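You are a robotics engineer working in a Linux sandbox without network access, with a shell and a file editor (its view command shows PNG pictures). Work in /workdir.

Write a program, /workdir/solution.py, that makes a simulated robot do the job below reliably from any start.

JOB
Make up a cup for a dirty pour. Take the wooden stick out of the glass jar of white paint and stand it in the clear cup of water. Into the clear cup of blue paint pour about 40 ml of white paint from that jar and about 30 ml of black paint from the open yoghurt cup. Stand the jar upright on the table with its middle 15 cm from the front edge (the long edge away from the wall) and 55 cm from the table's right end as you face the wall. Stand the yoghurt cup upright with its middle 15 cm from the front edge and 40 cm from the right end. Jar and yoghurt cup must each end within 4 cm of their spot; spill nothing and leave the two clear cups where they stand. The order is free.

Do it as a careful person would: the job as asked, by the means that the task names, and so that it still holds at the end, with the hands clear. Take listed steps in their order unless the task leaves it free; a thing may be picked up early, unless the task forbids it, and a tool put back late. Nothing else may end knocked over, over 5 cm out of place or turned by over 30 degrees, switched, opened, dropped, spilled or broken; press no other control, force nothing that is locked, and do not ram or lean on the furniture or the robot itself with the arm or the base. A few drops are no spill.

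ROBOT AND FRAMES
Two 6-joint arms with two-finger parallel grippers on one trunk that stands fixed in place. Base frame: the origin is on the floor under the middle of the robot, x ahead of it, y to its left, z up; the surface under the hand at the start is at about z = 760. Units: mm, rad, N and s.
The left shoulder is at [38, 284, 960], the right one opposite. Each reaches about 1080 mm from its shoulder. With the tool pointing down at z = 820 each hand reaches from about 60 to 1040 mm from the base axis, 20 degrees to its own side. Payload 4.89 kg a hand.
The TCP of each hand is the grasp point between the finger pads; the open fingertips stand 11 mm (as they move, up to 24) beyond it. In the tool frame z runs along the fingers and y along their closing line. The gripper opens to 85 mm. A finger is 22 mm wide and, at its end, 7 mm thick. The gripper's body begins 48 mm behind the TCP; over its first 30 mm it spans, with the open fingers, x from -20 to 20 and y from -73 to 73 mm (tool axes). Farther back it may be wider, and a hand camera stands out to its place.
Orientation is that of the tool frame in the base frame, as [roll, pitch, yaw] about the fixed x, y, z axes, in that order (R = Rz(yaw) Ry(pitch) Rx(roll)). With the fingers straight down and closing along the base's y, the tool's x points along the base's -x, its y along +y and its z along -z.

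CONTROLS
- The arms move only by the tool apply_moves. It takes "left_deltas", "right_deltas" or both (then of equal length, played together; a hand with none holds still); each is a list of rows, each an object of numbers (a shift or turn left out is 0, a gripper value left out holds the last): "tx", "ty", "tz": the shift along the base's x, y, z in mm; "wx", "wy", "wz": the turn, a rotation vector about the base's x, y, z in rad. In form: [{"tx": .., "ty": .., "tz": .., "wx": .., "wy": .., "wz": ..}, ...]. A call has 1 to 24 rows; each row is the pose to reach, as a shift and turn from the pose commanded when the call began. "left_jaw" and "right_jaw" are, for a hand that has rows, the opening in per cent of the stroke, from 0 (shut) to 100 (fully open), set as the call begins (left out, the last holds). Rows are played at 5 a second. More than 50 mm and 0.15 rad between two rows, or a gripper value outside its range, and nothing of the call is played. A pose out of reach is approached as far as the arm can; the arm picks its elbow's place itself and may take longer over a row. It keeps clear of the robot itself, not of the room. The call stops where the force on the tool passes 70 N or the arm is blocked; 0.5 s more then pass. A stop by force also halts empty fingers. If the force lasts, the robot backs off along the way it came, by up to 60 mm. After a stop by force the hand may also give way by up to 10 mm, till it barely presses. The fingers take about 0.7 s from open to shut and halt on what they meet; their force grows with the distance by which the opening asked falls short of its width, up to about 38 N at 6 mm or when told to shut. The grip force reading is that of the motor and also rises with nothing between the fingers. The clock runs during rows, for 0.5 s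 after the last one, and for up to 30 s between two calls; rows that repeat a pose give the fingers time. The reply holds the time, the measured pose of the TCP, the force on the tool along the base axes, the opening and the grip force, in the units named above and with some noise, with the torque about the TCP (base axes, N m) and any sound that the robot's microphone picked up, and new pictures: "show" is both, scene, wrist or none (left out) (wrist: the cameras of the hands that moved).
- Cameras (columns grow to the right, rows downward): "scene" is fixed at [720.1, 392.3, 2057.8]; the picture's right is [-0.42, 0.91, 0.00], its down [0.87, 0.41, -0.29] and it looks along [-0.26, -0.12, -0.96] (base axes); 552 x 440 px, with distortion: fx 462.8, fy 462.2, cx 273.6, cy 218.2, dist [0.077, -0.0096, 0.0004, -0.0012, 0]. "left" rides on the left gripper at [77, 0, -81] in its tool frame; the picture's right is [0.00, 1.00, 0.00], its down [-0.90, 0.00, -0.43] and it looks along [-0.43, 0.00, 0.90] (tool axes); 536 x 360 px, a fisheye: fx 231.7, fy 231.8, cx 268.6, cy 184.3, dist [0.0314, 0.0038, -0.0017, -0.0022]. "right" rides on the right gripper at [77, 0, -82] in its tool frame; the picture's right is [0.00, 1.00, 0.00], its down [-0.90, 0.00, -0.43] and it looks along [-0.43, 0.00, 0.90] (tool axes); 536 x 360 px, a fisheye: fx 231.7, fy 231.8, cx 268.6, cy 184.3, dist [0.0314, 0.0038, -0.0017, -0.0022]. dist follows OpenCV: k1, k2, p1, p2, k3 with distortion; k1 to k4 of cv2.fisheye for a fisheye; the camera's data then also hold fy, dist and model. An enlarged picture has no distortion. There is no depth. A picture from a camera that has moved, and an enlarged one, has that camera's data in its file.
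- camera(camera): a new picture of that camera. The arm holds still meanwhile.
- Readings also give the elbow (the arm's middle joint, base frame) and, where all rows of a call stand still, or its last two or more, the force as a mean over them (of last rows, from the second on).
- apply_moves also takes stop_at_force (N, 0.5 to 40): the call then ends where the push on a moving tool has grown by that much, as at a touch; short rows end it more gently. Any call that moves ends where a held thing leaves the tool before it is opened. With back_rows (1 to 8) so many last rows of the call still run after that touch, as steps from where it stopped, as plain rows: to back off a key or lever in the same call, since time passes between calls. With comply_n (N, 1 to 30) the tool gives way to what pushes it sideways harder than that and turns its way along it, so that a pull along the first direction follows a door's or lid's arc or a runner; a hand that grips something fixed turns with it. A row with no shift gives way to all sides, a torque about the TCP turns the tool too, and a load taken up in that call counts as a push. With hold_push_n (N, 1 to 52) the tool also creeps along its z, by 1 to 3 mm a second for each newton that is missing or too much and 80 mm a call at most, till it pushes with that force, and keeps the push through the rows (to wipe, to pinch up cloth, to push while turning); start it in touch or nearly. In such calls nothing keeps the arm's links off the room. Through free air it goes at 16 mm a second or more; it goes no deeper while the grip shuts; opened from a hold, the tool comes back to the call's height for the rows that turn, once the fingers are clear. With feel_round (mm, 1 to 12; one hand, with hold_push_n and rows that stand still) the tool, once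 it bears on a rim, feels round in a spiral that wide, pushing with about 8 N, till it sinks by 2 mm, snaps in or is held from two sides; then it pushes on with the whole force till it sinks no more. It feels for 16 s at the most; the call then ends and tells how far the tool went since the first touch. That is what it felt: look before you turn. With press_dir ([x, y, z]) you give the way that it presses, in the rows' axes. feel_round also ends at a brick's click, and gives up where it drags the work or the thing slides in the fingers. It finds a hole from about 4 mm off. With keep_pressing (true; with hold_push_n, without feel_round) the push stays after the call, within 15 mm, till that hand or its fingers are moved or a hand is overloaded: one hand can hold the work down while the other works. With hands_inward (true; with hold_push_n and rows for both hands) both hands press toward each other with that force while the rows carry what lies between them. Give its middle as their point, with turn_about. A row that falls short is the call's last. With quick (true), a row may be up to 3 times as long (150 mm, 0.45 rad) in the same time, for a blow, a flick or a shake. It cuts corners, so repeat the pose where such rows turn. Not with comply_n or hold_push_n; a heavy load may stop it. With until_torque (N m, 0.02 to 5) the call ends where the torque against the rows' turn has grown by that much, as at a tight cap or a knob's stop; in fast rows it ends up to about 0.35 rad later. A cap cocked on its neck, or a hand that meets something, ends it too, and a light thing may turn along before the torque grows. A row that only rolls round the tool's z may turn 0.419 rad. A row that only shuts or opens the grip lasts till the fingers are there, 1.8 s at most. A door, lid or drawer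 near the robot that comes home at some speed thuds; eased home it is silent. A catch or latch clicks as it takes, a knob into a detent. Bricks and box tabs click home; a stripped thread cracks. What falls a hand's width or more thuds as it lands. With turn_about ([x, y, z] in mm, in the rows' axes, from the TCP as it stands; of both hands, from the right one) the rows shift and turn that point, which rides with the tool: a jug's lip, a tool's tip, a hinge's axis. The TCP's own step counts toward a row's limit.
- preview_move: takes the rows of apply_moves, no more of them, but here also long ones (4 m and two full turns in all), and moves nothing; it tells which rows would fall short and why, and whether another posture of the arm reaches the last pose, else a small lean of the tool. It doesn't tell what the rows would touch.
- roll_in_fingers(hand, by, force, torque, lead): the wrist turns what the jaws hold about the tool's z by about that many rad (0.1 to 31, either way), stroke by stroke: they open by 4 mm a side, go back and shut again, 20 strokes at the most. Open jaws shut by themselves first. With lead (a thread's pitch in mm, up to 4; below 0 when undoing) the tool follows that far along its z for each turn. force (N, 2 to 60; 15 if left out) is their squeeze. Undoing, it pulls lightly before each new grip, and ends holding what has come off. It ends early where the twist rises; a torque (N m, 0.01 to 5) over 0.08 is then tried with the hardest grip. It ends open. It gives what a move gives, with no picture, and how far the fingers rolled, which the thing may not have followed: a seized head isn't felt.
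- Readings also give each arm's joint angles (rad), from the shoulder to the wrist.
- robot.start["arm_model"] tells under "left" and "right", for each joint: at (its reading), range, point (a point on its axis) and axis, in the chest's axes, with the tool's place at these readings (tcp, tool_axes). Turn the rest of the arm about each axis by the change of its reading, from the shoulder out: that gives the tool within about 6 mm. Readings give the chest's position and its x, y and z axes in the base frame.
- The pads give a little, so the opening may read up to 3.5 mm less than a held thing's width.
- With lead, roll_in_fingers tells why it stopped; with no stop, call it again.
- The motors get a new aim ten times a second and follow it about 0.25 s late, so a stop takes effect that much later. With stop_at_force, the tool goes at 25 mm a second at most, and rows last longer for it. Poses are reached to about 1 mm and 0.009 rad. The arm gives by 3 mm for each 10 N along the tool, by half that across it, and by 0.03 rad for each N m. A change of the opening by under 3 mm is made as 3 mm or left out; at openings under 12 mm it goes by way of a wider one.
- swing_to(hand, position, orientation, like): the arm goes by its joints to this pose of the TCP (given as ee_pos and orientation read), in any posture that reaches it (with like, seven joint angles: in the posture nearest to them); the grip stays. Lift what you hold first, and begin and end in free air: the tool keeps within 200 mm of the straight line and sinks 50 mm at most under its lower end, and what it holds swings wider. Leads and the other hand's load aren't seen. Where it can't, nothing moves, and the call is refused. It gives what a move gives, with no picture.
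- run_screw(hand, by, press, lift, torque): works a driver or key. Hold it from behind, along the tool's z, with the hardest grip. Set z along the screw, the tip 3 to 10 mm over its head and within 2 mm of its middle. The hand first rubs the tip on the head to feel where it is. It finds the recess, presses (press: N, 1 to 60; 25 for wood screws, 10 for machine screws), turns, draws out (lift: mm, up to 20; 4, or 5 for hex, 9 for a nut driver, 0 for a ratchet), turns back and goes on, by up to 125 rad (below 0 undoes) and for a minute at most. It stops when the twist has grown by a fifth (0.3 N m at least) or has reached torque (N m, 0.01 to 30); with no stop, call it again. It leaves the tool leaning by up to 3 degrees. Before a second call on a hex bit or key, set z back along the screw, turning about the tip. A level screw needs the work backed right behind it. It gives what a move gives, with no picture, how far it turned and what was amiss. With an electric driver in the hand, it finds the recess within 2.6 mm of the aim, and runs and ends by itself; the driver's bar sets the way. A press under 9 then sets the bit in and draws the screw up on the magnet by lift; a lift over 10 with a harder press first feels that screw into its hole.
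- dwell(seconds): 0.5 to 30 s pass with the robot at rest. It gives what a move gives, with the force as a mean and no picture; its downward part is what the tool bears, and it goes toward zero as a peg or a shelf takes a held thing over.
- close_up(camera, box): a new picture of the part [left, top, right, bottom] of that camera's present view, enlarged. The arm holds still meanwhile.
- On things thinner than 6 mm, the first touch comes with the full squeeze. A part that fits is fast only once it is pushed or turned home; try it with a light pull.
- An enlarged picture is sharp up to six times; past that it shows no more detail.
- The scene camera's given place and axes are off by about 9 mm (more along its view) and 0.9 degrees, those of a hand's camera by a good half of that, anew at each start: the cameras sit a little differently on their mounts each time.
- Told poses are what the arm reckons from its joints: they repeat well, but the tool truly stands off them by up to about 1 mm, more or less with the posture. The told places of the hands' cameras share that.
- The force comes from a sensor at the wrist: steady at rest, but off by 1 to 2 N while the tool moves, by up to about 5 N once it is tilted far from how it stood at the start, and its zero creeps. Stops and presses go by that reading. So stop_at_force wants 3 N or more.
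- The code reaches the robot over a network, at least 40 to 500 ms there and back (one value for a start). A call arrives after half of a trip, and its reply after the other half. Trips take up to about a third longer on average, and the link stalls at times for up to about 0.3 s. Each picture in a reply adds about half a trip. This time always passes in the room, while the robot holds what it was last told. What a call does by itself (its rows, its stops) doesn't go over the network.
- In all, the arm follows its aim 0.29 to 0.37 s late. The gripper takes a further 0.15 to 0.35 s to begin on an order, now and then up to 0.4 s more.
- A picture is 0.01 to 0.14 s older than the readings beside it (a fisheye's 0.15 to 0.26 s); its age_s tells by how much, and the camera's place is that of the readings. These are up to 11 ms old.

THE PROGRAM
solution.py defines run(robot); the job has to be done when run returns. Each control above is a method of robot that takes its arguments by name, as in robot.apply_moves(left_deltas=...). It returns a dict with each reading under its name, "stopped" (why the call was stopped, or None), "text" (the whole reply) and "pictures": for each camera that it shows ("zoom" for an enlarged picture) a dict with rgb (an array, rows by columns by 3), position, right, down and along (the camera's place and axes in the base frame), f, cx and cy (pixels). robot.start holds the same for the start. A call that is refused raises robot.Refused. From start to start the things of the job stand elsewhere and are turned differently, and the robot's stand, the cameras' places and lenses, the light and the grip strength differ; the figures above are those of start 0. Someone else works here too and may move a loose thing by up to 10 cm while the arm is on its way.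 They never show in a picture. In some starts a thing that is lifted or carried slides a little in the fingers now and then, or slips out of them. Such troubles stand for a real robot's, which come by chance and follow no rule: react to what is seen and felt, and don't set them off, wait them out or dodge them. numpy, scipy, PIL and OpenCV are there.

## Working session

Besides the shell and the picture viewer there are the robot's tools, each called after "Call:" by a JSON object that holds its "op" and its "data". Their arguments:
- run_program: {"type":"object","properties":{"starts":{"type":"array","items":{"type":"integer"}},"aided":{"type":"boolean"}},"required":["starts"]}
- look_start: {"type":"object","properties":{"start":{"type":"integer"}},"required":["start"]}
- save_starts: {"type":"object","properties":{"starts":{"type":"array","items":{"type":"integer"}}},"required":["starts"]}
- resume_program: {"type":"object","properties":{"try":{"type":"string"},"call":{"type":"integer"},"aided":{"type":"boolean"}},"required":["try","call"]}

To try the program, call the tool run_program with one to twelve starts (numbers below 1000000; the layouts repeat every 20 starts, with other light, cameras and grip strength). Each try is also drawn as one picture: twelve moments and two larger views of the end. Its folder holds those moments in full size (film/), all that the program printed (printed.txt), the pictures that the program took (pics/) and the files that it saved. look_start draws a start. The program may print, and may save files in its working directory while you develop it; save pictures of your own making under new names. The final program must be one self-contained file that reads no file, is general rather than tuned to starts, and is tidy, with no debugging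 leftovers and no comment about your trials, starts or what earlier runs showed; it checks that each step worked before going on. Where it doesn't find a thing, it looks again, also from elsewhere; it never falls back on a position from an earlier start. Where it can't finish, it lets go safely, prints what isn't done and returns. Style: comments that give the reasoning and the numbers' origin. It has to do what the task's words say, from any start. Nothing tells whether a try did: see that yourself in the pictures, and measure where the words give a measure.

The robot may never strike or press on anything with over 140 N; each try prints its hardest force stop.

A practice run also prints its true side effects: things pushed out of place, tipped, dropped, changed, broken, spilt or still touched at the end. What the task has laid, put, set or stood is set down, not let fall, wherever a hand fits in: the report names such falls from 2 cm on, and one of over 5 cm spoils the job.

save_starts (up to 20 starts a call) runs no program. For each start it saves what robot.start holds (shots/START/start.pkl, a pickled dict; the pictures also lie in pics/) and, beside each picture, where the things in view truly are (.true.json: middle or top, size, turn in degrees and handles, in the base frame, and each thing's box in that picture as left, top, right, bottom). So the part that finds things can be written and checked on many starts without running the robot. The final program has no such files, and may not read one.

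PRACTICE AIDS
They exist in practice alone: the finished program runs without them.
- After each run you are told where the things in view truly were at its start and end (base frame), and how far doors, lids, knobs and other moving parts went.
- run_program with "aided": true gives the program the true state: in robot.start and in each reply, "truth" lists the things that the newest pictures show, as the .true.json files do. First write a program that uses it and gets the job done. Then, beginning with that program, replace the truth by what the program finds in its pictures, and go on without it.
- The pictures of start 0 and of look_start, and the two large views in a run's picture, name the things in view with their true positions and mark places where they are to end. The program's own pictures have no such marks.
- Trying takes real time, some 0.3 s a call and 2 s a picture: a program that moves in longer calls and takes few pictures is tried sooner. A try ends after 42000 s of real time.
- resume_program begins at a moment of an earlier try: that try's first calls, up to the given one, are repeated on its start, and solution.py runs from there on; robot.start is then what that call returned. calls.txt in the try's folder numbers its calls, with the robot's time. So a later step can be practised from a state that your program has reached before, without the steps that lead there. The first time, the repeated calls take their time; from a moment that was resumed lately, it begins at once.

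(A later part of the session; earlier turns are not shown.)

```bash
cd /workdir; ls; ls dev runs; cat dev/lib.py
```

```text
dev
pics
runs
shots
solution.py
start0
view
dev:
cal.py
e1.py
e2.py
e3.py
e4.py
e5.py
e6.py
e7.py
fcal.py
kin.py
lev.py
lib.py
mont.py
t_cal.py
t_f.py
t_l.py
t_l2.py
t_m.py

runs:
002_start1
003_start0
004_start0
004_start16
005_start0
006_start0
007_start0
008_start0
008_start11
008_start16
008_start4
009_start1
009_start11
009_start16
009_start19
009_start2
009_start3
009_start5
009_start8
import numpy as np, cv2, pickle, time
from scipy.spatial.transform import Rotation as Rot
np.set_printoptions(precision=2,suppress=True,linewidth=160)
def tool(head,pitch,cam_up=True):
    h,p=np.radians(head),np.radians(pitch)
    z=np.array([np.cos(h)*np.cos(p),np.sin(h)*np.cos(p),-np.sin(p)])
    x=np.array([np.cos(h)*np.sin(p),np.sin(h)*np.sin(p),np.cos(p)])*(1 if cam_up else -1)
    return np.column_stack([x,np.cross(z,x),z])
class Bot:
    def __init__(s,robot):
        s.r=robot; s.last=robot.start; s.n=0; s.log=[]
    def pose(s,h):
        return np.array(s.last[h+'_ee_pos'],float),Rot.from_euler('xyz',s.last[h+'_orientation']).as_matrix()
    def call(s,name,**k):
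        o=getattr(s.r,name)(**k)
        if 'left_ee_pos' in o: s.last=o
        if o.get('stopped'): print('STOP',name,o['stopped'])
        return o
    def move(s,h,p,R=None,step=40,astep=.12,jaw=None,hold=1,**k):
        p0,R0=s.pose(h); p=np.array(p,float); R=R0 if R is None else R
        w=Rot.from_matrix(R@R0.T).as_rotvec()
        n=max(1,int(np.ceil(max(np.linalg.norm(p-p0)/step,np.linalg.norm(w)/astep))))
        poses=[(p0+(p-p0)*i/n,Rot.from_rotvec(w*i/n).as_matrix()@R0) for i in range(1,n+1)]
        poses+=[poses[-1]]*hold
        return s.play(h,poses,jaw,**k)
    def play(s,h,poses,jaw=None,**k):
        for i in range(0,len(poses),24):
            pc,Rc=s.pose(h) if i==0 else poses[i-1]
            rows=[]
            for p,R in poses[i:i+24]:
                d=p-pc; w=Rot.from_matrix(R@Rc.T).as_rotvec()
                rows.append(dict(zip(('tx','ty','tz','wx','wy','wz'),map(float,np.r_[d,w]))))
            a={h+'_deltas':rows}
            if jaw is not None: a[h+'_jaw']=float(jaw)
            o=s.call('apply_moves',**a,**k)
            if o.get('stopped'): break
        return o
    def swing(s,h,p,R,like=None):
        k=dict(hand=h,position=[float(v) for v in p],orientation=[float(v) for v in Rot.from_matrix(R).as_euler('xyz')])
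        if like is not None: k['like']=[float(v) for v in like]
        return s.call('swing_to',**k)
    def pic(s,cam,tag=''):
        o=s.r.camera(camera=cam); P=o['pictures'][cam]; s.keep(P,tag or cam); return P
    def zoom(s,cam,box,tag=''):
        o=s.r.close_up(camera=cam,box=[int(v) for v in box]); P=o['pictures']['zoom']; s.keep(P,tag or 'zoom'); return P
    def zoom_at(s,cam,P,X,half,tag=''):
        u,v=project(P,np.array(X,float)); H,W=P['rgb'].shape[:2]
        hw=half*W/H
        u=np.clip(u,hw,W-hw); v=np.clip(v,half,H-half)
        return s.zoom(cam,[u-hw,v-half,u+hw,v+half],tag)
    def keep(s,P,tag):
        pickle.dump(P,open(f'p{s.n:03d}_{tag}.pkl','wb')); cv2.imwrite(f'p{s.n:03d}_{tag}.png',P['rgb'][...,::-1]); s.n+=1
def project(P,X):
    d=np.asarray(X,float)-P['position']
    x,y,z=d@P['right'],d@P['down'],d@P['along']
    m=P.get('model'); k=P.get('dist')
    if m=='fisheye':
        r=np.hypot(x,y)+1e-9; t=np.arctan2(r,z); td=t*(1+k[0]*t**2+k[1]*t**4+k[2]*t**6+k[3]*t**8)
        a,b=x/r*td,y/r*td
    else:
        a,b=x/z,y/z
        if m=='radial':
            r2=a*a+b*b; g=1+k[0]*r2+k[1]*r2**2+k[4]*r2**3
            a,b=a*g+2*k[2]*a*b+k[3]*(r2+2*a*a),b*g+k[2]*(r2+2*b*b)+2*k[3]*a*b
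    return np.stack([P['f']*a+P['cx'],P.get('fy',P['f'])*b+P['cy']],-1)
def tcp_for_cam(R,target,dist):
    along=R@np.array([-.4316,0,.9021]); cam=np.array(target,float)-along*dist
    return cam-R@np.array([77,0,-81.5])
def truth(o):
    t=o['truth']; t=t['things'] if isinstance(t,dict) and 'things' in t else t
    return {x['name']:x for x in t}
```

```bash
cd /workdir; cat dev/cal.py dev/fcal.py dev/lev.py dev/mont.py
```

```text
from scipy.optimize import least_squares
TABLE_Z=760.
def rays(P,uv):
    uv=np.asarray(uv,float)
    a=(uv[...,0]-P['cx'])/P['f']; b=(uv[...,1]-P['cy'])/P.get('fy',P['f'])
    if P.get('model')=='fisheye':
        k=P['dist']; td=np.hypot(a,b)+1e-9; t=td.copy()
        for _ in range(8): t=td/(1+k[0]*t**2+k[1]*t**4+k[2]*t**6+k[3]*t**8)
        a,b,c=a/td*np.sin(t),b/td*np.sin(t),np.cos(t)
    else:
        c=np.ones_like(a)
    d=a[...,None]*P['right']+b[...,None]*P['down']+c[...,None]*P['along']
    return d/np.linalg.norm(d,axis=-1,keepdims=True)
def on_plane(P,uv,z):
    d=rays(P,uv); return P['position']+d*((z-P['position'][2])/d[...,2])[...,None]
def corrected(P,c):
    A=np.column_stack([P['right'],P['down'],P['along']])
    B=A@Rot.from_rotvec(c[3:6]).as_matrix()
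    return dict(P,position=P['position']+A@c[:3],right=B[:,0],down=B[:,1],along=B[:,2])
def sample(P,X,img=None):
    uv=project(P,X).astype(np.float32)
    img=P['rgb'] if img is None else img
    return cv2.remap(img,uv[...,0],uv[...,1],cv2.INTER_LINEAR,borderMode=cv2.BORDER_CONSTANT,borderValue=0)
def grid(c,half,z,step=1.):
    s=np.arange(-half,half+step/2,step)
    x,y=np.meshgrid(c[0]+s,c[1]+s,indexing='ij')
    return np.dstack([x,y,np.full_like(x,z)])
def free_view(P):
    H,W=P['rgb'].shape[:2]; u,v=np.meshgrid(np.arange(W),np.arange(H))
    a=(u-P['cx'])/P['f']; b=(v-P['cy'])/P['f']
    m=(np.hypot(a,b)<1.05)&(u>2)&(u<W-3)&(v>2)&(v<H-3)
    m&=~((b>.1)&(np.abs(a)>.25))&(b<.52)
    return m.astype(np.float32)
def calibrate(pics,centre,half=260,dbg=False):
    c=np.zeros(7); c[6]=TABLE_Z; r=13
    for reach in (18,5,3):
        X=grid(centre,half,c[6]); cams=[corrected(P,c) for P in pics]; ims=[];oks=[]
        for P in cams:
            g=np.log(sample(P,X,P['rgb'].astype(np.float32))+20)
            ims.append(cv2.GaussianBlur(g,(0,0),1.5)-cv2.GaussianBlur(g,(0,0),6))
            ok=(sample(P,X,free_view(P))>.99)&(np.linalg.norm(X-P['position'],axis=-1)<480)
            oks.append(cv2.erode(ok.astype(np.uint8),np.ones((2*r+9,2*r+9),np.uint8),borderValue=0))
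        pairs=[]
        for i in range(len(cams)):
            strength=sum(cv2.cornerMinEigenVal(np.ascontiguousarray(ims[i][...,k]),13) for k in range(3))*oks[i]
            peak=(strength==cv2.dilate(strength,np.ones((25,25),np.uint8)))&(strength>2e-6)
            for a,b in np.argwhere(peak):
                m=r+reach
                if min(a,b)<m or max(a,b)>=len(X)-m: continue
                for j in range(i+1,len(cams)):
                    if not oks[j][a,b]: continue
                    s=cv2.matchTemplate(ims[j][a-m:a+m+1,b-m:b+m+1],ims[i][a-r:a+r+1,b-r:b+r+1],cv2.TM_CCOEFF_NORMED)
                    p,q=np.unravel_index(s.argmax(),s.shape)
                    if s[p,q]<.85 or min(p,q)==0 or max(p,q)==2*reach: continue
                    sub=lambda l,m,h:(l-h)/(2*(l-2*m+h)-1e-9)
                    d=np.array([p-reach+sub(*s[p-1:p+2,q]),q-reach+sub(*s[p,q-1:q+2]),0])
                    pairs.append((i,j,*project(cams[i],X[a,b]),*project(cams[j],X[a,b]+d)))
        pairs=np.array(pairs); I,J=pairs[:,0].astype(int),pairs[:,1].astype(int)
        def gaps(c):
            out=np.zeros((len(pairs),2))
            for k,P in enumerate(pics):
                Q=corrected(P,c)
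                out[I==k]+=on_plane(Q,pairs[I==k,2:4],c[6])[:,:2]
                out[J==k]-=on_plane(Q,pairs[J==k,4:6],c[6])[:,:2]
            return out
        prior=np.array([5,5,5,.01,.01,.01,1.]); c0=np.r_[np.zeros(6),TABLE_Z]
        for scale in (4,1.5,.6):
            c=least_squares(lambda c:np.r_[gaps(c).ravel(),.5*(c-c0)/prior],c,loss='cauchy',f_scale=scale,x_scale=prior).x
        e=np.linalg.norm(gaps(c),axis=1)
        if dbg: print(reach,len(e),(e<1.5).sum(),'med',np.median(e).round(2),c[:3],np.degrees(c[3:6]),c[6].round(2))
    return c,(e<1.5).sum()
def finger_edges(half,tip=11.,th=7.,w=11.):
    """points, outward directions"""
    pts=[];out=[];kind=[]
    for s in (-1,1):
        for y in np.linspace(2,5,4): pts.append([w-1.2,s*(half+y),tip]); out.append([0,s,0]); kind.append(0)
        for x in np.linspace(-6,7,8): pts.append([x,s*half,tip]); out.append([1,0,0]); kind.append(1)
        for z in np.linspace(tip-32,tip-6,12): pts.append([-w,s*half,z]); out.append([0,0,1]); kind.append(2)
        for z in np.linspace(tip-7,tip-4,3): pts.append([w,s*(half+th),z]); out.append([0,0,1]); kind.append(3)
    return np.array(pts,float),np.array(out,float),np.array(kind)
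def fcal(P,p,R,opening,dbg=False,**k):
    pts,tan,kind=finger_edges(opening/2,**k)
    mid=pts*[0,0,0]+np.c_[np.zeros(len(pts)),np.sign(pts[:,1])*(opening/2+3),np.full(len(pts),-5.)]
    X=p+pts@R.T; g=P['rgb'].astype(np.float32).mean(2)
    c=np.zeros(6); prior=np.array([3,3,3,.005,.005,.005])
    def normals(Q):
        uv=project(Q,X); t=project(Q,X+tan@R.T)-uv; n=np.c_[t[:,1],-t[:,0]]; n/=np.linalg.norm(n,axis=1)[:,None]
        n*=np.sign(((uv-project(Q,p+mid@R.T))*n).sum(1))[:,None]
        return uv,n
    def look(uv): return cv2.remap(g,uv[...,0].astype(np.float32),uv[...,1].astype(np.float32),cv2.INTER_LINEAR)
    best=-1e9
    uv,n=normals(P)
    sh=np.stack(np.meshgrid(np.arange(-20,21),np.arange(-20,21)),-1).reshape(-1,1,2)
    for dz in range(-9,10,2):
        uv,n=normals(corrected(P,np.array([0,0,dz,0,0,0.])))
        o,i=look(uv+sh+1.5*n),look(uv+sh-1.5*n)
        s=np.clip((o-i)/(o+i+20),-.3,.3).mean(1)
        if s.max()>best: best=s.max(); start=(uv+sh[s.argmax()],n)
    uv,n=start; s=np.arange(-3,3.01,.25)
    for it in range(3):
        prof=look(uv[:,None]+s[None,:,None]*n[:,None]); d=prof[:,4:]-prof[:,:-4]; d=np.clip(d-.4*d.max(1,keepdims=True),0,None)
        off=(d*s[2:-2]).sum(1)/(d.sum(1)+1e-6); ok=(prof[:,-4]-prof[:,3])>40
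        seen=uv+off[:,None]*n
        res=lambda c:((project(corrected(P,c),X)-seen)*n).sum(1)
        c=least_squares(lambda c:np.r_[res(c)[ok]/1.,c/prior],c,loss='soft_l1',f_scale=.5,x_scale=prior).x
        r=res(c); uv,n=normals(corrected(P,c))
    return c,ok.sum(),[np.median(r[ok&(kind==k)]) for k in range(4)],np.std(r[ok])
def cup_r(h): return 24.3+.133*h
def cup_ml(h):
    return np.pi*(cup_r(h)**3-cup_r(0)**3)/(3*.133)/1000
def level(P,cup,dbg=False):
    d=np.r_[cup,0]-P['position']; a0=np.arctan2(d[1],d[0])
    h=np.arange(10,80,.1); a=a0+np.radians(np.linspace(-45,45,31))
    H,A=np.meshgrid(h,a)
    X=np.dstack([cup[0]+cup_r(H)*np.cos(A),cup[1]+cup_r(H)*np.sin(A),760+H])
    im=sample(P,X,P['rgb'].astype(np.float32))
    g=np.log(im[...,0]+10)
    k=10; cs=np.cumsum(g,1); step=np.zeros_like(g); step[:,k:-k]=(cs[:,2*k:]-2*cs[:,k:-k]+cs[:,:-2*k])/k
    m=np.median(step,0); i=m.argmax()
    lo=max(0,i-20); each=h[lo+step[:,lo:i+21].argmax(1)]
    return h[i],np.median(each),np.std(each),m[i]
import sys,cv2,numpy as np
def mont(files,out,cols=3,w=540):
    ims=[]
    for f in files:
        im=cv2.imread(f); s=w/im.shape[1]
        im=cv2.resize(im,None,fx=s,fy=s,interpolation=cv2.INTER_AREA if s<1 else cv2.INTER_CUBIC)[:,:w]
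        cv2.putText(im,'/'.join(f.split('/')[-2:])[-40:],(4,14),0,.45,(0,0,255),1); ims.append(im)
    h=max(i.shape[0] for i in ims)
    ims=[cv2.copyMakeBorder(i,0,h-i.shape[0],0,w-i.shape[1],0) for i in ims]
    while len(ims)%cols: ims.append(ims[0]*0)
    cv2.imwrite(out,np.vstack([np.hstack(ims[i:i+cols]) for i in range(0,len(ims),cols)]))
if __name__=='__main__':
    mont(sys.argv[3:],'/workdir/view/m.png',int(sys.argv[1]),int(sys.argv[2]))
```

```bash
cd /workdir; cat dev/e7.py; cat dev/e4.py
```

```text
def unit(h): return np.array([np.cos(np.radians(h)),np.sin(np.radians(h)),0.])
UP=np.array([0,0,1.])
KEYS=('stir stick','mixing cup','paint jar','cup of blue','yoghurt cup')
class B2(Bot):
    def __init__(s,robot):
        super().__init__(robot); s.T=truth(robot.start); s.T0=dict(s.T)
    def see(s,o,P,tag):
        T=truth(o)
        for k,v in T.items():
            if k in s.T and 'centre' in v and (np.abs(np.array(v['centre'])-s.T[k]['centre']).max()>3) and k not in ('small riser cup','lid') and k!=getattr(s,'held',None):
                print('MOVED',tag,k,s.T[k]['centre'],s.T[k].get('yaw'),'->',v['centre'],v.get('yaw'),v.get('tilt'))
        s.T.update(T)
        P=dict(P,truth=dict(s.T),pose={h:s.pose(h) for h in ('left','right')},opening={h:s.last[h+'_opening'] for h in ('left','right')})
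        pickle.dump(P,open(f'p{s.n:03d}_{tag}.pkl','wb')); s.n+=1
        return P
    def pic(s,cam,tag=''):
        o=s.call('camera',camera=cam); return s.see(o,o['pictures'][cam],tag)
    def zoom(s,cam,box,tag=''):
        o=s.call('close_up',camera=cam,box=[int(v) for v in box]); return s.see(o,o['pictures']['zoom'],tag)
    def c(s,k): return np.array(s.T[k]['centre'],float)
    def inhand(s,k,tag):
        s.pic('right',tag); p,R=s.pose('right'); t=s.T[k]
        print('  ',tag,s.last['t'],'rel',R.T@(s.c(k)-p),'tilt',t['tilt'],'yaw',t['yaw'],'open',s.last['right_opening'],s.last['right_grip_force'])
def above(b,xy,h,head=70):
    R=tool(head,64.4); return b.move('right',tcp_for_cam(R,[xy[0],xy[1],760],h),R,step=48,astep=.145)
def run(robot):
    b=B2(robot)
    R=tool(0,115,False)
    for h,y in (('left',330),('right',-330)):
        b.move(h,tcp_for_cam(R,[420,y,760],400),R,step=48,astep=.145); b.pic(h,'cal_'+h)
    b.move('left',[400,500,1100],tool(0,90,False))
    b.move('right',[500,-280,1050],tool(110,90),step=48,astep=.145)
    for i,xy in enumerate(((550,-280),(800,-220),(800,40),(550,100))):
        above(b,xy,370); b.pic('right',f'sv{i}')
    above(b,b.c('mixing cup'),300); P=b.pic('right','wat'); b.zoom_at('right',P,b.c('mixing cup'),70,'watz')
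    for tries in range(3):
        for i,dx in enumerate((-60,40)):
            above(b,b.c('paint jar')[:2]+[dx,-40],290); P=b.pic('right',f'st{i}'); b.zoom_at('right',P,b.c('paint jar')+[0,0,40],85,f'stz{i}')
        st=b.T['stir stick']
        if st['tilt']<30: print('stick lies'); break
        el=np.radians(st['tilt']); d=unit(st['yaw'])*np.cos(el)+UP*np.sin(el)
        g=b.c('stir stick')+70*d
        z=-d; x=unit(st['yaw']-90); R=np.column_stack([x,np.cross(z,x),z])
        b.move('right',g+70*d,R,jaw=40,step=48,astep=.145); P=b.pic('right','stpre')
        if np.linalg.norm(b.c('stir stick')+70*d-g)>4: continue
        b.move('right',g,R,step=15); b.pic('right','stat')
        o=b.move('right',g,R,jaw=0,hold=6); b.held='stir stick'; b.inhand(b.held,'stgrip')
        o=b.move('right',g+110*d,R,step=10); b.inhand(b.held,'stout')
        if o['stopped']: b.held=None; b.move('right',g+110*d,R,jaw=100); continue
        w=b.c('mixing cup'); Rv=tool(st['yaw']+90,90,False)
        o=b.move('right',np.r_[w[:2],1010],Rv,step=25); b.inhand(b.held,'stover')
        if o['stopped']: b.held=None; break
        w=b.c('mixing cup'); b.move('right',np.r_[w[:2],1010],Rv)
        b.move('right',np.r_[w[:2],915],Rv,step=15)
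        o=b.move('right',np.r_[w[:2],892],Rv,step=2,stop_at_force=3); print('touch',o['right_ee_pos'],o['right_wrist_force'])
        el=np.radians(65); d=unit(st['yaw'])*np.cos(el)+UP*np.sin(el); R=np.column_stack([x,np.cross(-d,x),-d])
        g=np.r_[w[:2],765]-14*unit(st['yaw'])+140*d
        b.move('right',np.r_[w[:2],908],Rv);b.move('right',g,R,step=8,astep=.06); b.inhand(b.held,'stin')
        b.move('right',g,R,jaw=35,hold=5); b.held=None
        b.move('right',g+60*d,R,step=15); b.pic('right','strel')
        b.move('right',g+90*d,R,jaw=100)
        for i,dx in enumerate((-60,40)):
            above(b,w[:2]+[dx,-40],290); P=b.pic('right',f'sw{i}'); b.zoom_at('right',P,w+[0,0,40],85,f'swz{i}')
        break
    b.move('right',b.pose('right')[0]+[0,0,30],jaw=100)
    front=b.T['table front strip']['top']
    for name,key,pitch,gh,back,w,goal in (('j','paint jar',50,47,8,50,300),('y','yoghurt cup',48,54,3,58,450)):
      for tries in range(4):
        if b.T[key]['tilt']>20: break
        pos=b.c(key); head=50 if name=='j' else (b.T[key]['yaw']+90+50-10)%90+10
        R=tool(head,pitch); g=np.r_[pos[:2],760+gh]-back*R[:,2]
        b.move('right',g-100*R[:,2]+[0,0,70],R,jaw=100); b.move('right',g-100*R[:,2],R)
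        P=b.pic('right',name+'pre')
        if np.linalg.norm(b.c(key)-pos)>4: b.move('right',g-100*R[:,2]+[0,0,70],R); continue
        b.move('right',g,R,step=15); b.pic('right',name+'at')
        o=b.move('right',g,R,jaw=w/.85,hold=7); b.held=key
        if not o['stopped']:
            b.inhand(key,name+'grip'); o=b.move('right',g+[0,0,115],R,step=10); b.inhand(key,name+'up')
        if o['stopped']:
            b.held=None; print('lost at',o['right_ee_pos'],o['right_opening']); b.move('right',b.pose('right')[0],jaw=100,hold=4); b.move('right',g-100*R[:,2]+[0,0,70],R); b.pic('right',name+'lost'); continue
        blue=b.c('cup of blue'); R=tool(65,pitch)
        o=b.move('right',np.r_[blue[:2],865+gh]-25*unit(65),R,step=20,astep=.06); b.inhand(key,name+'over')
        if o['stopped']: break
        o=b.move('right',b.pose('right')[0],tool(65,pitch+32),astep=.06); b.inhand(key,name+'tilt')
        Ro=tool(-50,50,False); po=tcp_for_cam(Ro,b.c('cup of blue')+[0,0,10],270)
        b.move('left',po+[0,60,170],Ro,step=48,astep=.145); b.move('left',po,Ro)
        PO=b.pic('left','obs'); b.zoom_at('left',PO,b.c('cup of blue')+[0,0,10],55,name+'o0')
        b.move('left',po+[0,60,170],Ro); b.move('left',[400,500,1100],tool(0,90,False),step=48,astep=.145)
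        o=b.move('right',b.pose('right')[0],R,astep=.06); b.inhand(key,name+'back')
        R=tool(70,pitch); g=np.array([front[0]+15,front[1]-goal,760+gh])-back*R[:,2]
        o=b.move('right',g+[0,0,105],R,step=20,astep=.06); b.inhand(key,name+'goal')
        if o['stopped']: break
        b.move('right',g+[0,0,12],R,step=15)
        o=b.move('right',g+[0,0,-12],R,step=2,stop_at_force=4); print('touch',o['right_ee_pos'][2]-g[2])
        b.move('right',b.pose('right')[0],R,jaw=100,hold=6); b.held=None
        b.move('right',g-100*R[:,2],R,step=15); b.pic('right',name+'set'); b.move('right',g-100*R[:,2]+[0,0,70],R)
        break
def unit(h): return np.array([np.cos(np.radians(h)),np.sin(np.radians(h)),0.])
UP=np.array([0,0,1.])
def pour_pose(cup,head,pitch,tilt,grip_h,back,H,r_lip,outline,inset=-6):
    f=unit(head); t=np.radians(tilt)
    a=UP*np.cos(t)+f*np.sin(t); e=f*np.cos(t)-UP*np.sin(t); side=np.cross(UP,f)
    ang=np.linspace(0,2*np.pi,36)
    pts=np.concatenate([(z-H)*a+(r*np.cos(ang)-r_lip)[:,None]*e+(r*np.sin(ang))[:,None]*side for z,r in outline])-inset*f
    m=np.hypot(pts[:,0],pts[:,1])<42
    lip=np.r_[cup[:2],841+7-pts[m,2].min()]-inset*f
    R=tool(head,pitch+tilt)
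    return lip-r_lip*e-(H-grip_h)*a-back*R[:,2],R,lip
JAR=[(z,32.5 if z<68 else 28) for z in range(0,85,1)]
YOG=[(z,29 if z<54 else 33) for z in range(0,57,1)]
def rd(o,h='right'): return {k:v for k,v in o.items() if k in ('t',h+'_opening',h+'_grip_force',h+'_wrist_force',h+'_mean force',h+'_ee_pos')}
def run(robot):
    b=Bot(robot); T=truth(robot.start)
    C={k:np.array(v['centre']) for k,v in T.items() if 'centre' in v}
    blue,jar,yog,wat=C['cup of blue'],C['paint jar'],C['yoghurt cup'],C['mixing cup']
    b.move('left',[450,480,1100]); b.pic('left','fcal_l')
    b.move('right',[500,-150,1050]); b.pic('right','fcal_r')
    st=T['stir stick']; d=unit(st['yaw'])*np.cos(np.radians(58))+UP*np.sin(np.radians(58))
    top=C['stir stick']+70*d
    z=-d; x=unit(st['yaw']-90); R=np.column_stack([x,np.cross(z,x),z])
    g=top+0*d
    for k in range(3):
        b.move('right',g+70*d,R,jaw=40)
        b.move('right',g,R,step=15)
        o=b.move('right',g,R,jaw=0,hold=6); print(rd(o))
        o=b.move('right',g+110*d,R,step=8); print(rd(o))
        if not o['stopped']: break
    P=b.pic('right','out'); b.zoom_at('right',P,b.pose('right')[0]-80*d,70,'outz')
    robot.dwell(seconds=3)
    foot=np.r_[wat[:2],764]-unit(st['yaw'])*15
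    g2=foot+140*d
    b.move('right',g2+110*d,R,step=25)
    P=b.pic('right','over'); b.zoom_at('right',P,b.pose('right')[0]-140*d,70,'overz')
    o=b.move('right',g2,R,step=12); print(rd(o))
    b.move('right',g2,R,jaw=30,hold=5)
    b.move('right',g2+60*d,R,step=15); P=b.pic('right','rel'); b.zoom_at('right',P,g2-80*d,70,'relz')
    b.move('right',[600,0,1020],tool(110,90),jaw=100)
    front=T['table front strip']['top']
    for name,pos,head,pitch,gh,back,H,rl,OUT,jaw,tilts,goal in (('w',jar,50,40,42,6,84,24,JAR,60,[58,61,64,66,68,70,72],300),('k',yog,51,45,54,0,56,27.5,YOG,73,[45,50,55,60,64,68,72,76,80],450)):
        R=tool(head,pitch); g=np.r_[pos[:2],760+gh]-back*R[:,2]
        b.move('right',g-90*R[:,2]+[0,0,60],R); b.move('right',g-90*R[:,2],R)
        P=b.pic('right',name+'pre')
        b.move('right',g,R,step=15); b.pic('right',name+'at')
        o=b.move('right',g,R,jaw=jaw,hold=6); print(rd(o))
        o=b.move('right',g+[0,0,40],R,step=8); print(rd(o))
        b.pic('right',name+'held')
        b.move('right',g+[0,0,110],R,step=15)
        head=65
        pp=lambda t:pour_pose(blue,head,pitch,t,gh,back,H,rl,OUT)[:2]
        p,R=pp(0)
        b.move('right',p+[0,0,15],R,step=20,astep=.06)
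        Ro=tool(-50,50,False); po=tcp_for_cam(Ro,blue+[0,0,10],270)
        b.move('left',po+[0,60,150],Ro); b.move('left',po,Ro)
        PO=b.pic('left','obs'); b.zoom_at('left',PO,blue+[0,0,25],55,name+'o0')
        b.play('right',[pp(t) for t in range(0,tilts[0],3)])
        for t in tilts:
            o=b.move('right',*pp(t),astep=.02); print(t,rd(o),o['right_joint angles'])
            b.zoom_at('left',PO,blue+[0,0,25],55,f'{name}o{t}')
            robot.dwell(seconds=1.5); b.zoom_at('left',PO,blue+[0,0,25],55,f'{name}o{t}b')
        b.pic('right',f'{name}r')
        for k in range(3):
            print(robot.dwell(seconds=3)['t']); b.zoom_at('left',PO,blue+[0,0,25],55,f'{name}w{k}')
        b.play('right',[pp(t) for t in range(tilts[-1],-1,-3)])
        b.zoom_at('left',PO,blue+[0,0,25],55,name+'end')
        b.move('left',po+[0,60,150],Ro); b.move('left',[450,480,1100],tool(0,90,False))
        R=tool(75,pitch); g=np.array([front[0]+15,front[1]-goal,760+gh])-back*R[:,2]
        b.move('right',g+[0,0,105],R,step=20,astep=.06); b.move('right',g+[0,0,12],R,step=15)
        o=b.move('right',g+[0,0,-6],R,step=2,stop_at_force=4); print(rd(o),g)
        b.move('right',b.pose('right')[0],R,jaw=100,hold=6)
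        b.move('right',g-90*R[:,2],R,step=15); b.pic('right',name+'set'); b.move('right',g-90*R[:,2]+[0,0,100],R)
```

```bash
cd /workdir; ls runs/009_start1; cat > dev/pm.py <<'E'
import sys,pickle,cv2,numpy as np
def load(f): return pickle.load(open(f,'rb'))
def show(ims,cols,w=None,names=None,out='/workdir/view/m.png'):
    o=[]
    for i,im in enumerate(ims):
        im=np.ascontiguousarray(np.clip(im,0,255).astype(np.uint8))
        if im.ndim==2: im=np.dstack([im]*3)
        im=np.ascontiguousarray(im[...,::-1])
        if w: s=w/im.shape[1]; im=cv2.resize(im,None,fx=s,fy=s,interpolation=cv2.INTER_AREA if s<1 else cv2.INTER_CUBIC)
        if names: cv2.putText(im,names[i][-40:],(4,14),0,.45,(0,0,255),1)
        o.append(im)
    h=max(i.shape[0] for i in o); W=max(i.shape[1] for i in o)
    o=[cv2.copyMakeBorder(i,0,h-i.shape[0],0,W-i.shape[1],0) for i in o]
    while len(o)%cols: o.append(o[0]*0)
    cv2.imwrite(out,np.vstack([np.hstack(o[i:i+cols]) for i in range(0,len(o),cols)]))
if __name__=='__main__':
    fs=sys.argv[3:]
    show([load(f)['rgb'] for f in fs],int(sys.argv[1]),int(sys.argv[2]),['/'.join(f.split('/')[-2:]) for f in fs])
E
python3 dev/pm.py 3 536 runs/009_start1/p00[0-9]*.pkl runs/009_start1/p01[01]*.pkl
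```

```text
calls.txt
film
film.png
p000_cal_left.pkl
p001_cal_right.pkl
p002_sv0.pkl
p003_sv1.pkl
p004_sv2.pkl
p005_sv3.pkl
p006_wat.pkl
p007_watz.pkl
p008_st0.pkl
p009_stz0.pkl
p010_st1.pkl
p011_stz1.pkl
p012_stpre.pkl
p013_stat.pkl
p014_stgrip.pkl
p015_stout.pkl
p016_stover.pkl
p017_stin.pkl
p018_strel.pkl
p019_sw0.pkl
p020_swz0.pkl
p021_sw1.pkl
p022_swz1.pkl
p023_jpre.pkl
p024_jat.pkl
p025_jgrip.pkl
p026_jup.pkl
p027_jover.pkl
p028_jtilt.pkl
p029_obs.pkl
p030_jo0.pkl
p031_jback.pkl
p032_jgoal.pkl
p033_jset.pkl
p034_ypre.pkl
p035_yat.pkl
p036_ygrip.pkl
p037_yup.pkl
p038_yover.pkl
p039_ytilt.pkl
p040_obs.pkl
p041_yo0.pkl
p042_yback.pkl
p043_ygoal.pkl
p044_yset.pkl
pics
printed.txt
solution.py
```

View /workdir/view/m.png

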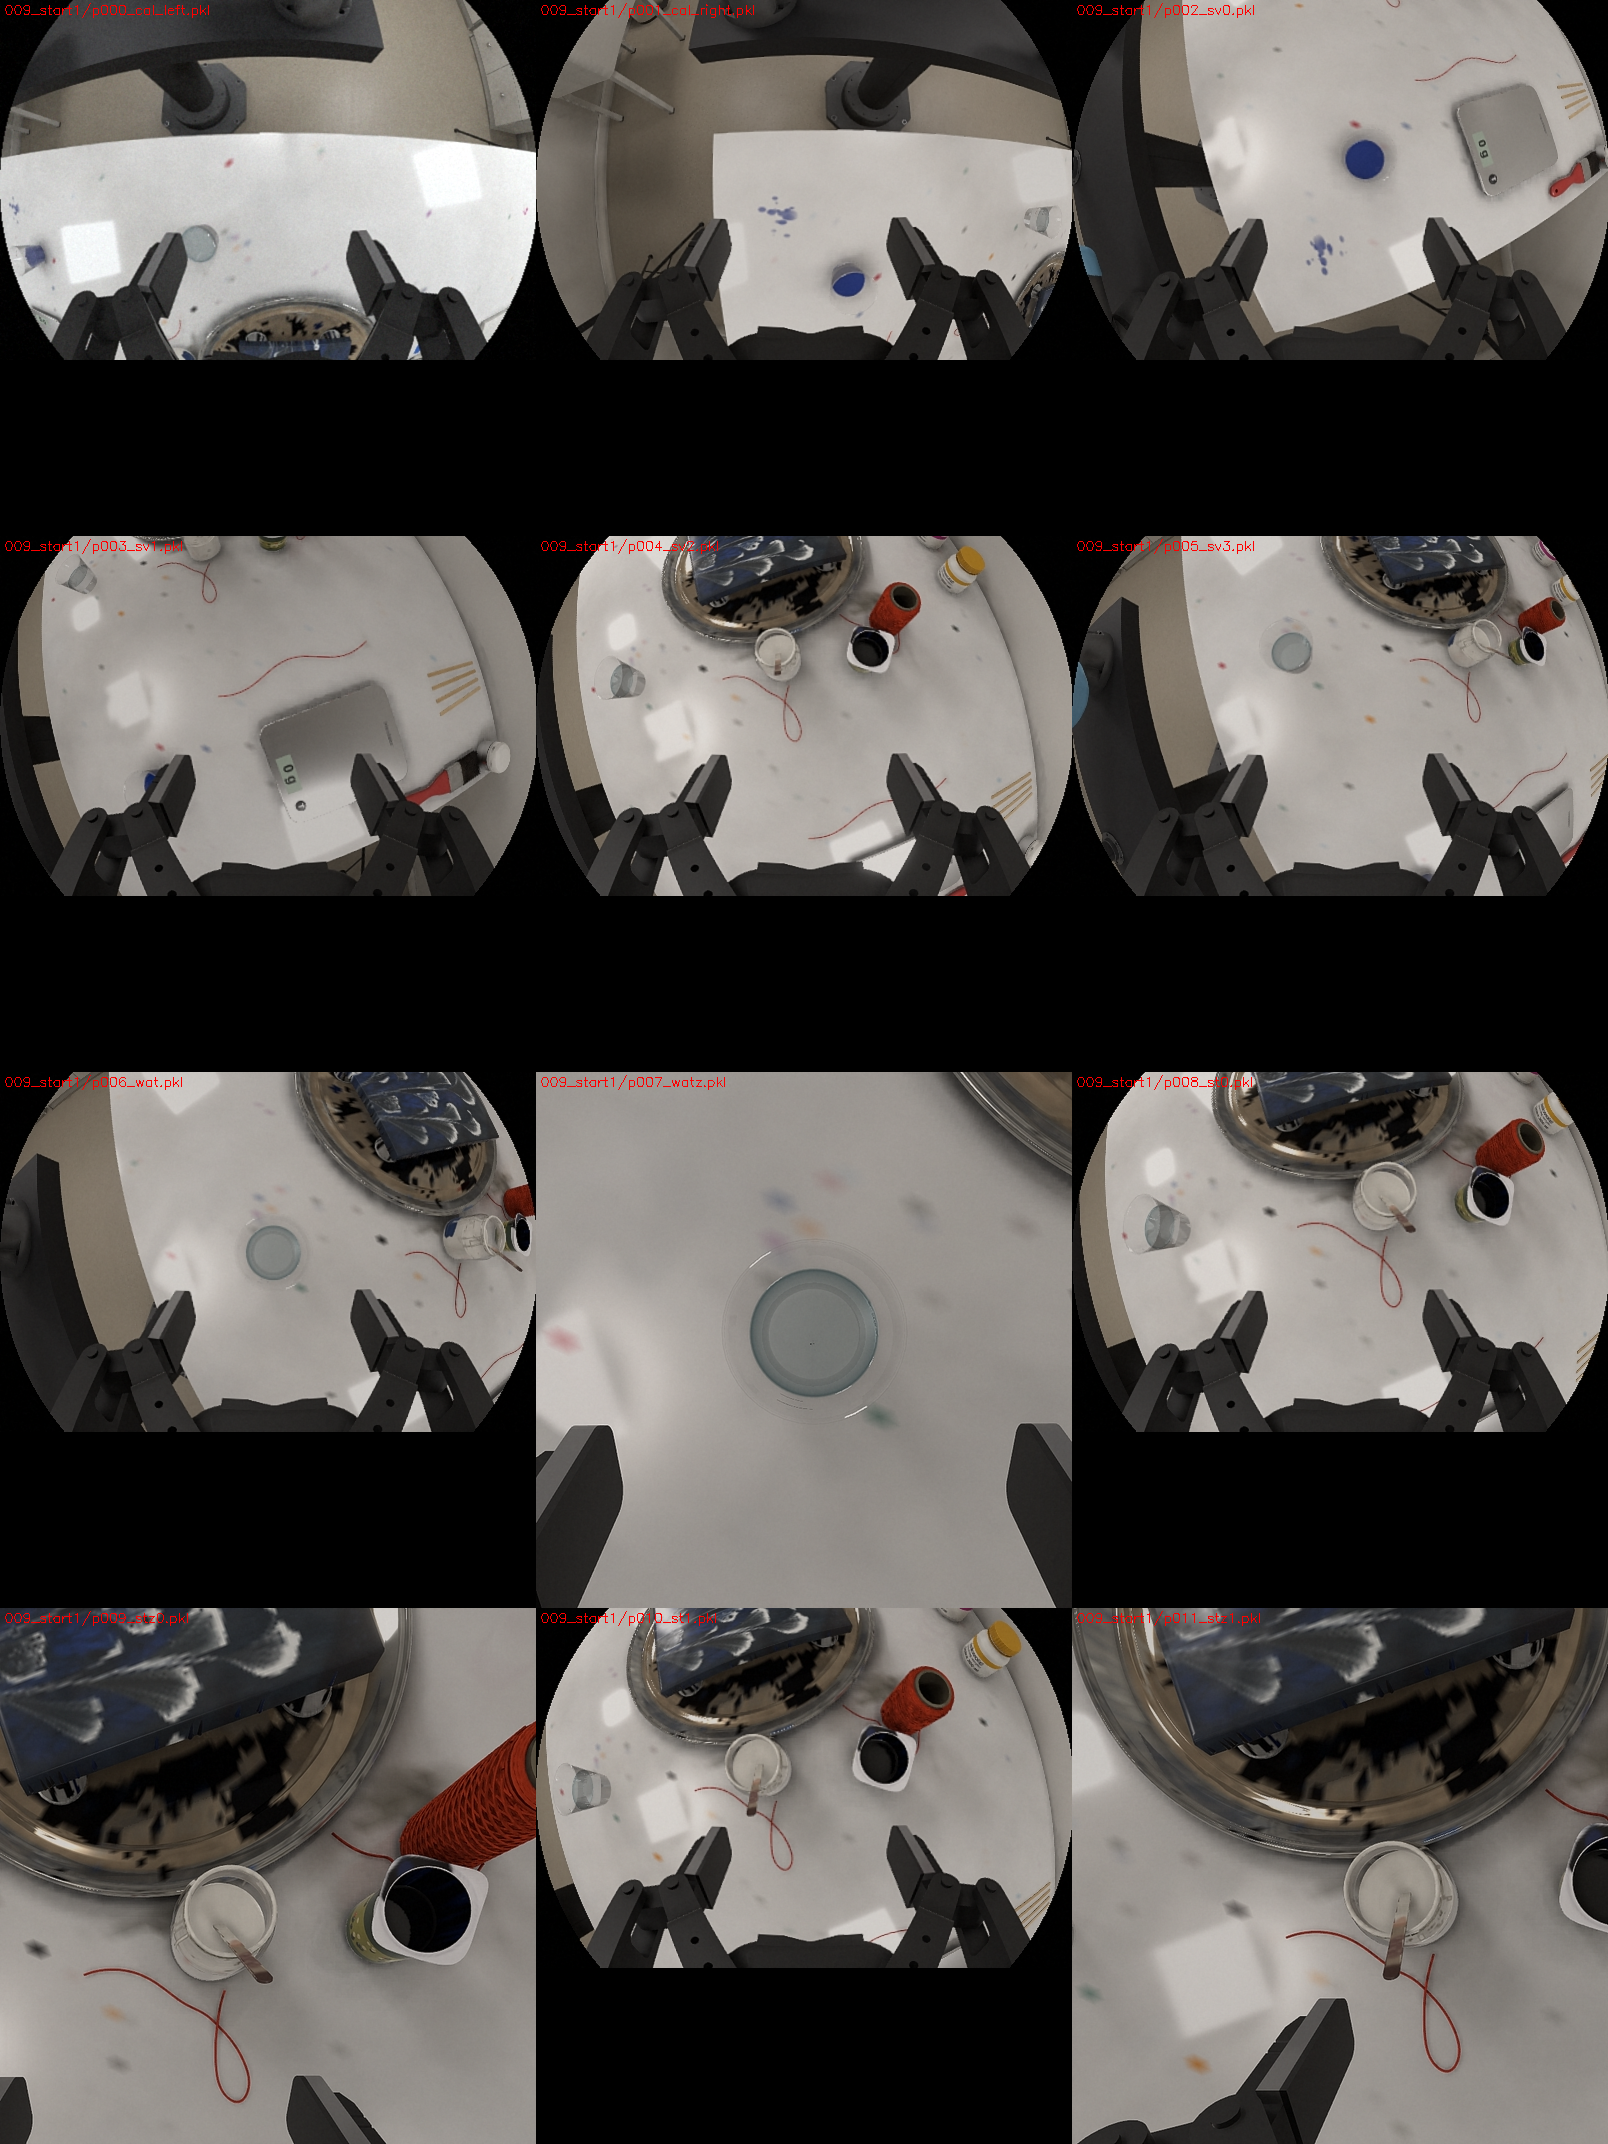

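```bash
cd /workdir; python3 dev/pm.py 4 450 runs/009_start1/p01[2-9]*.pkl runs/009_start1/p02[0-3]*.pkl; cp view/m.png view/m1.png;  python3 dev/pm.py 4 450 runs/009_start1/p02[4-8]*.pkl runs/009_start1/p03[2-9]*.pkl runs/009_start1/p04[34]*.pkl runs/009_start1/p029*.pkl
```

```text
(no output)
```

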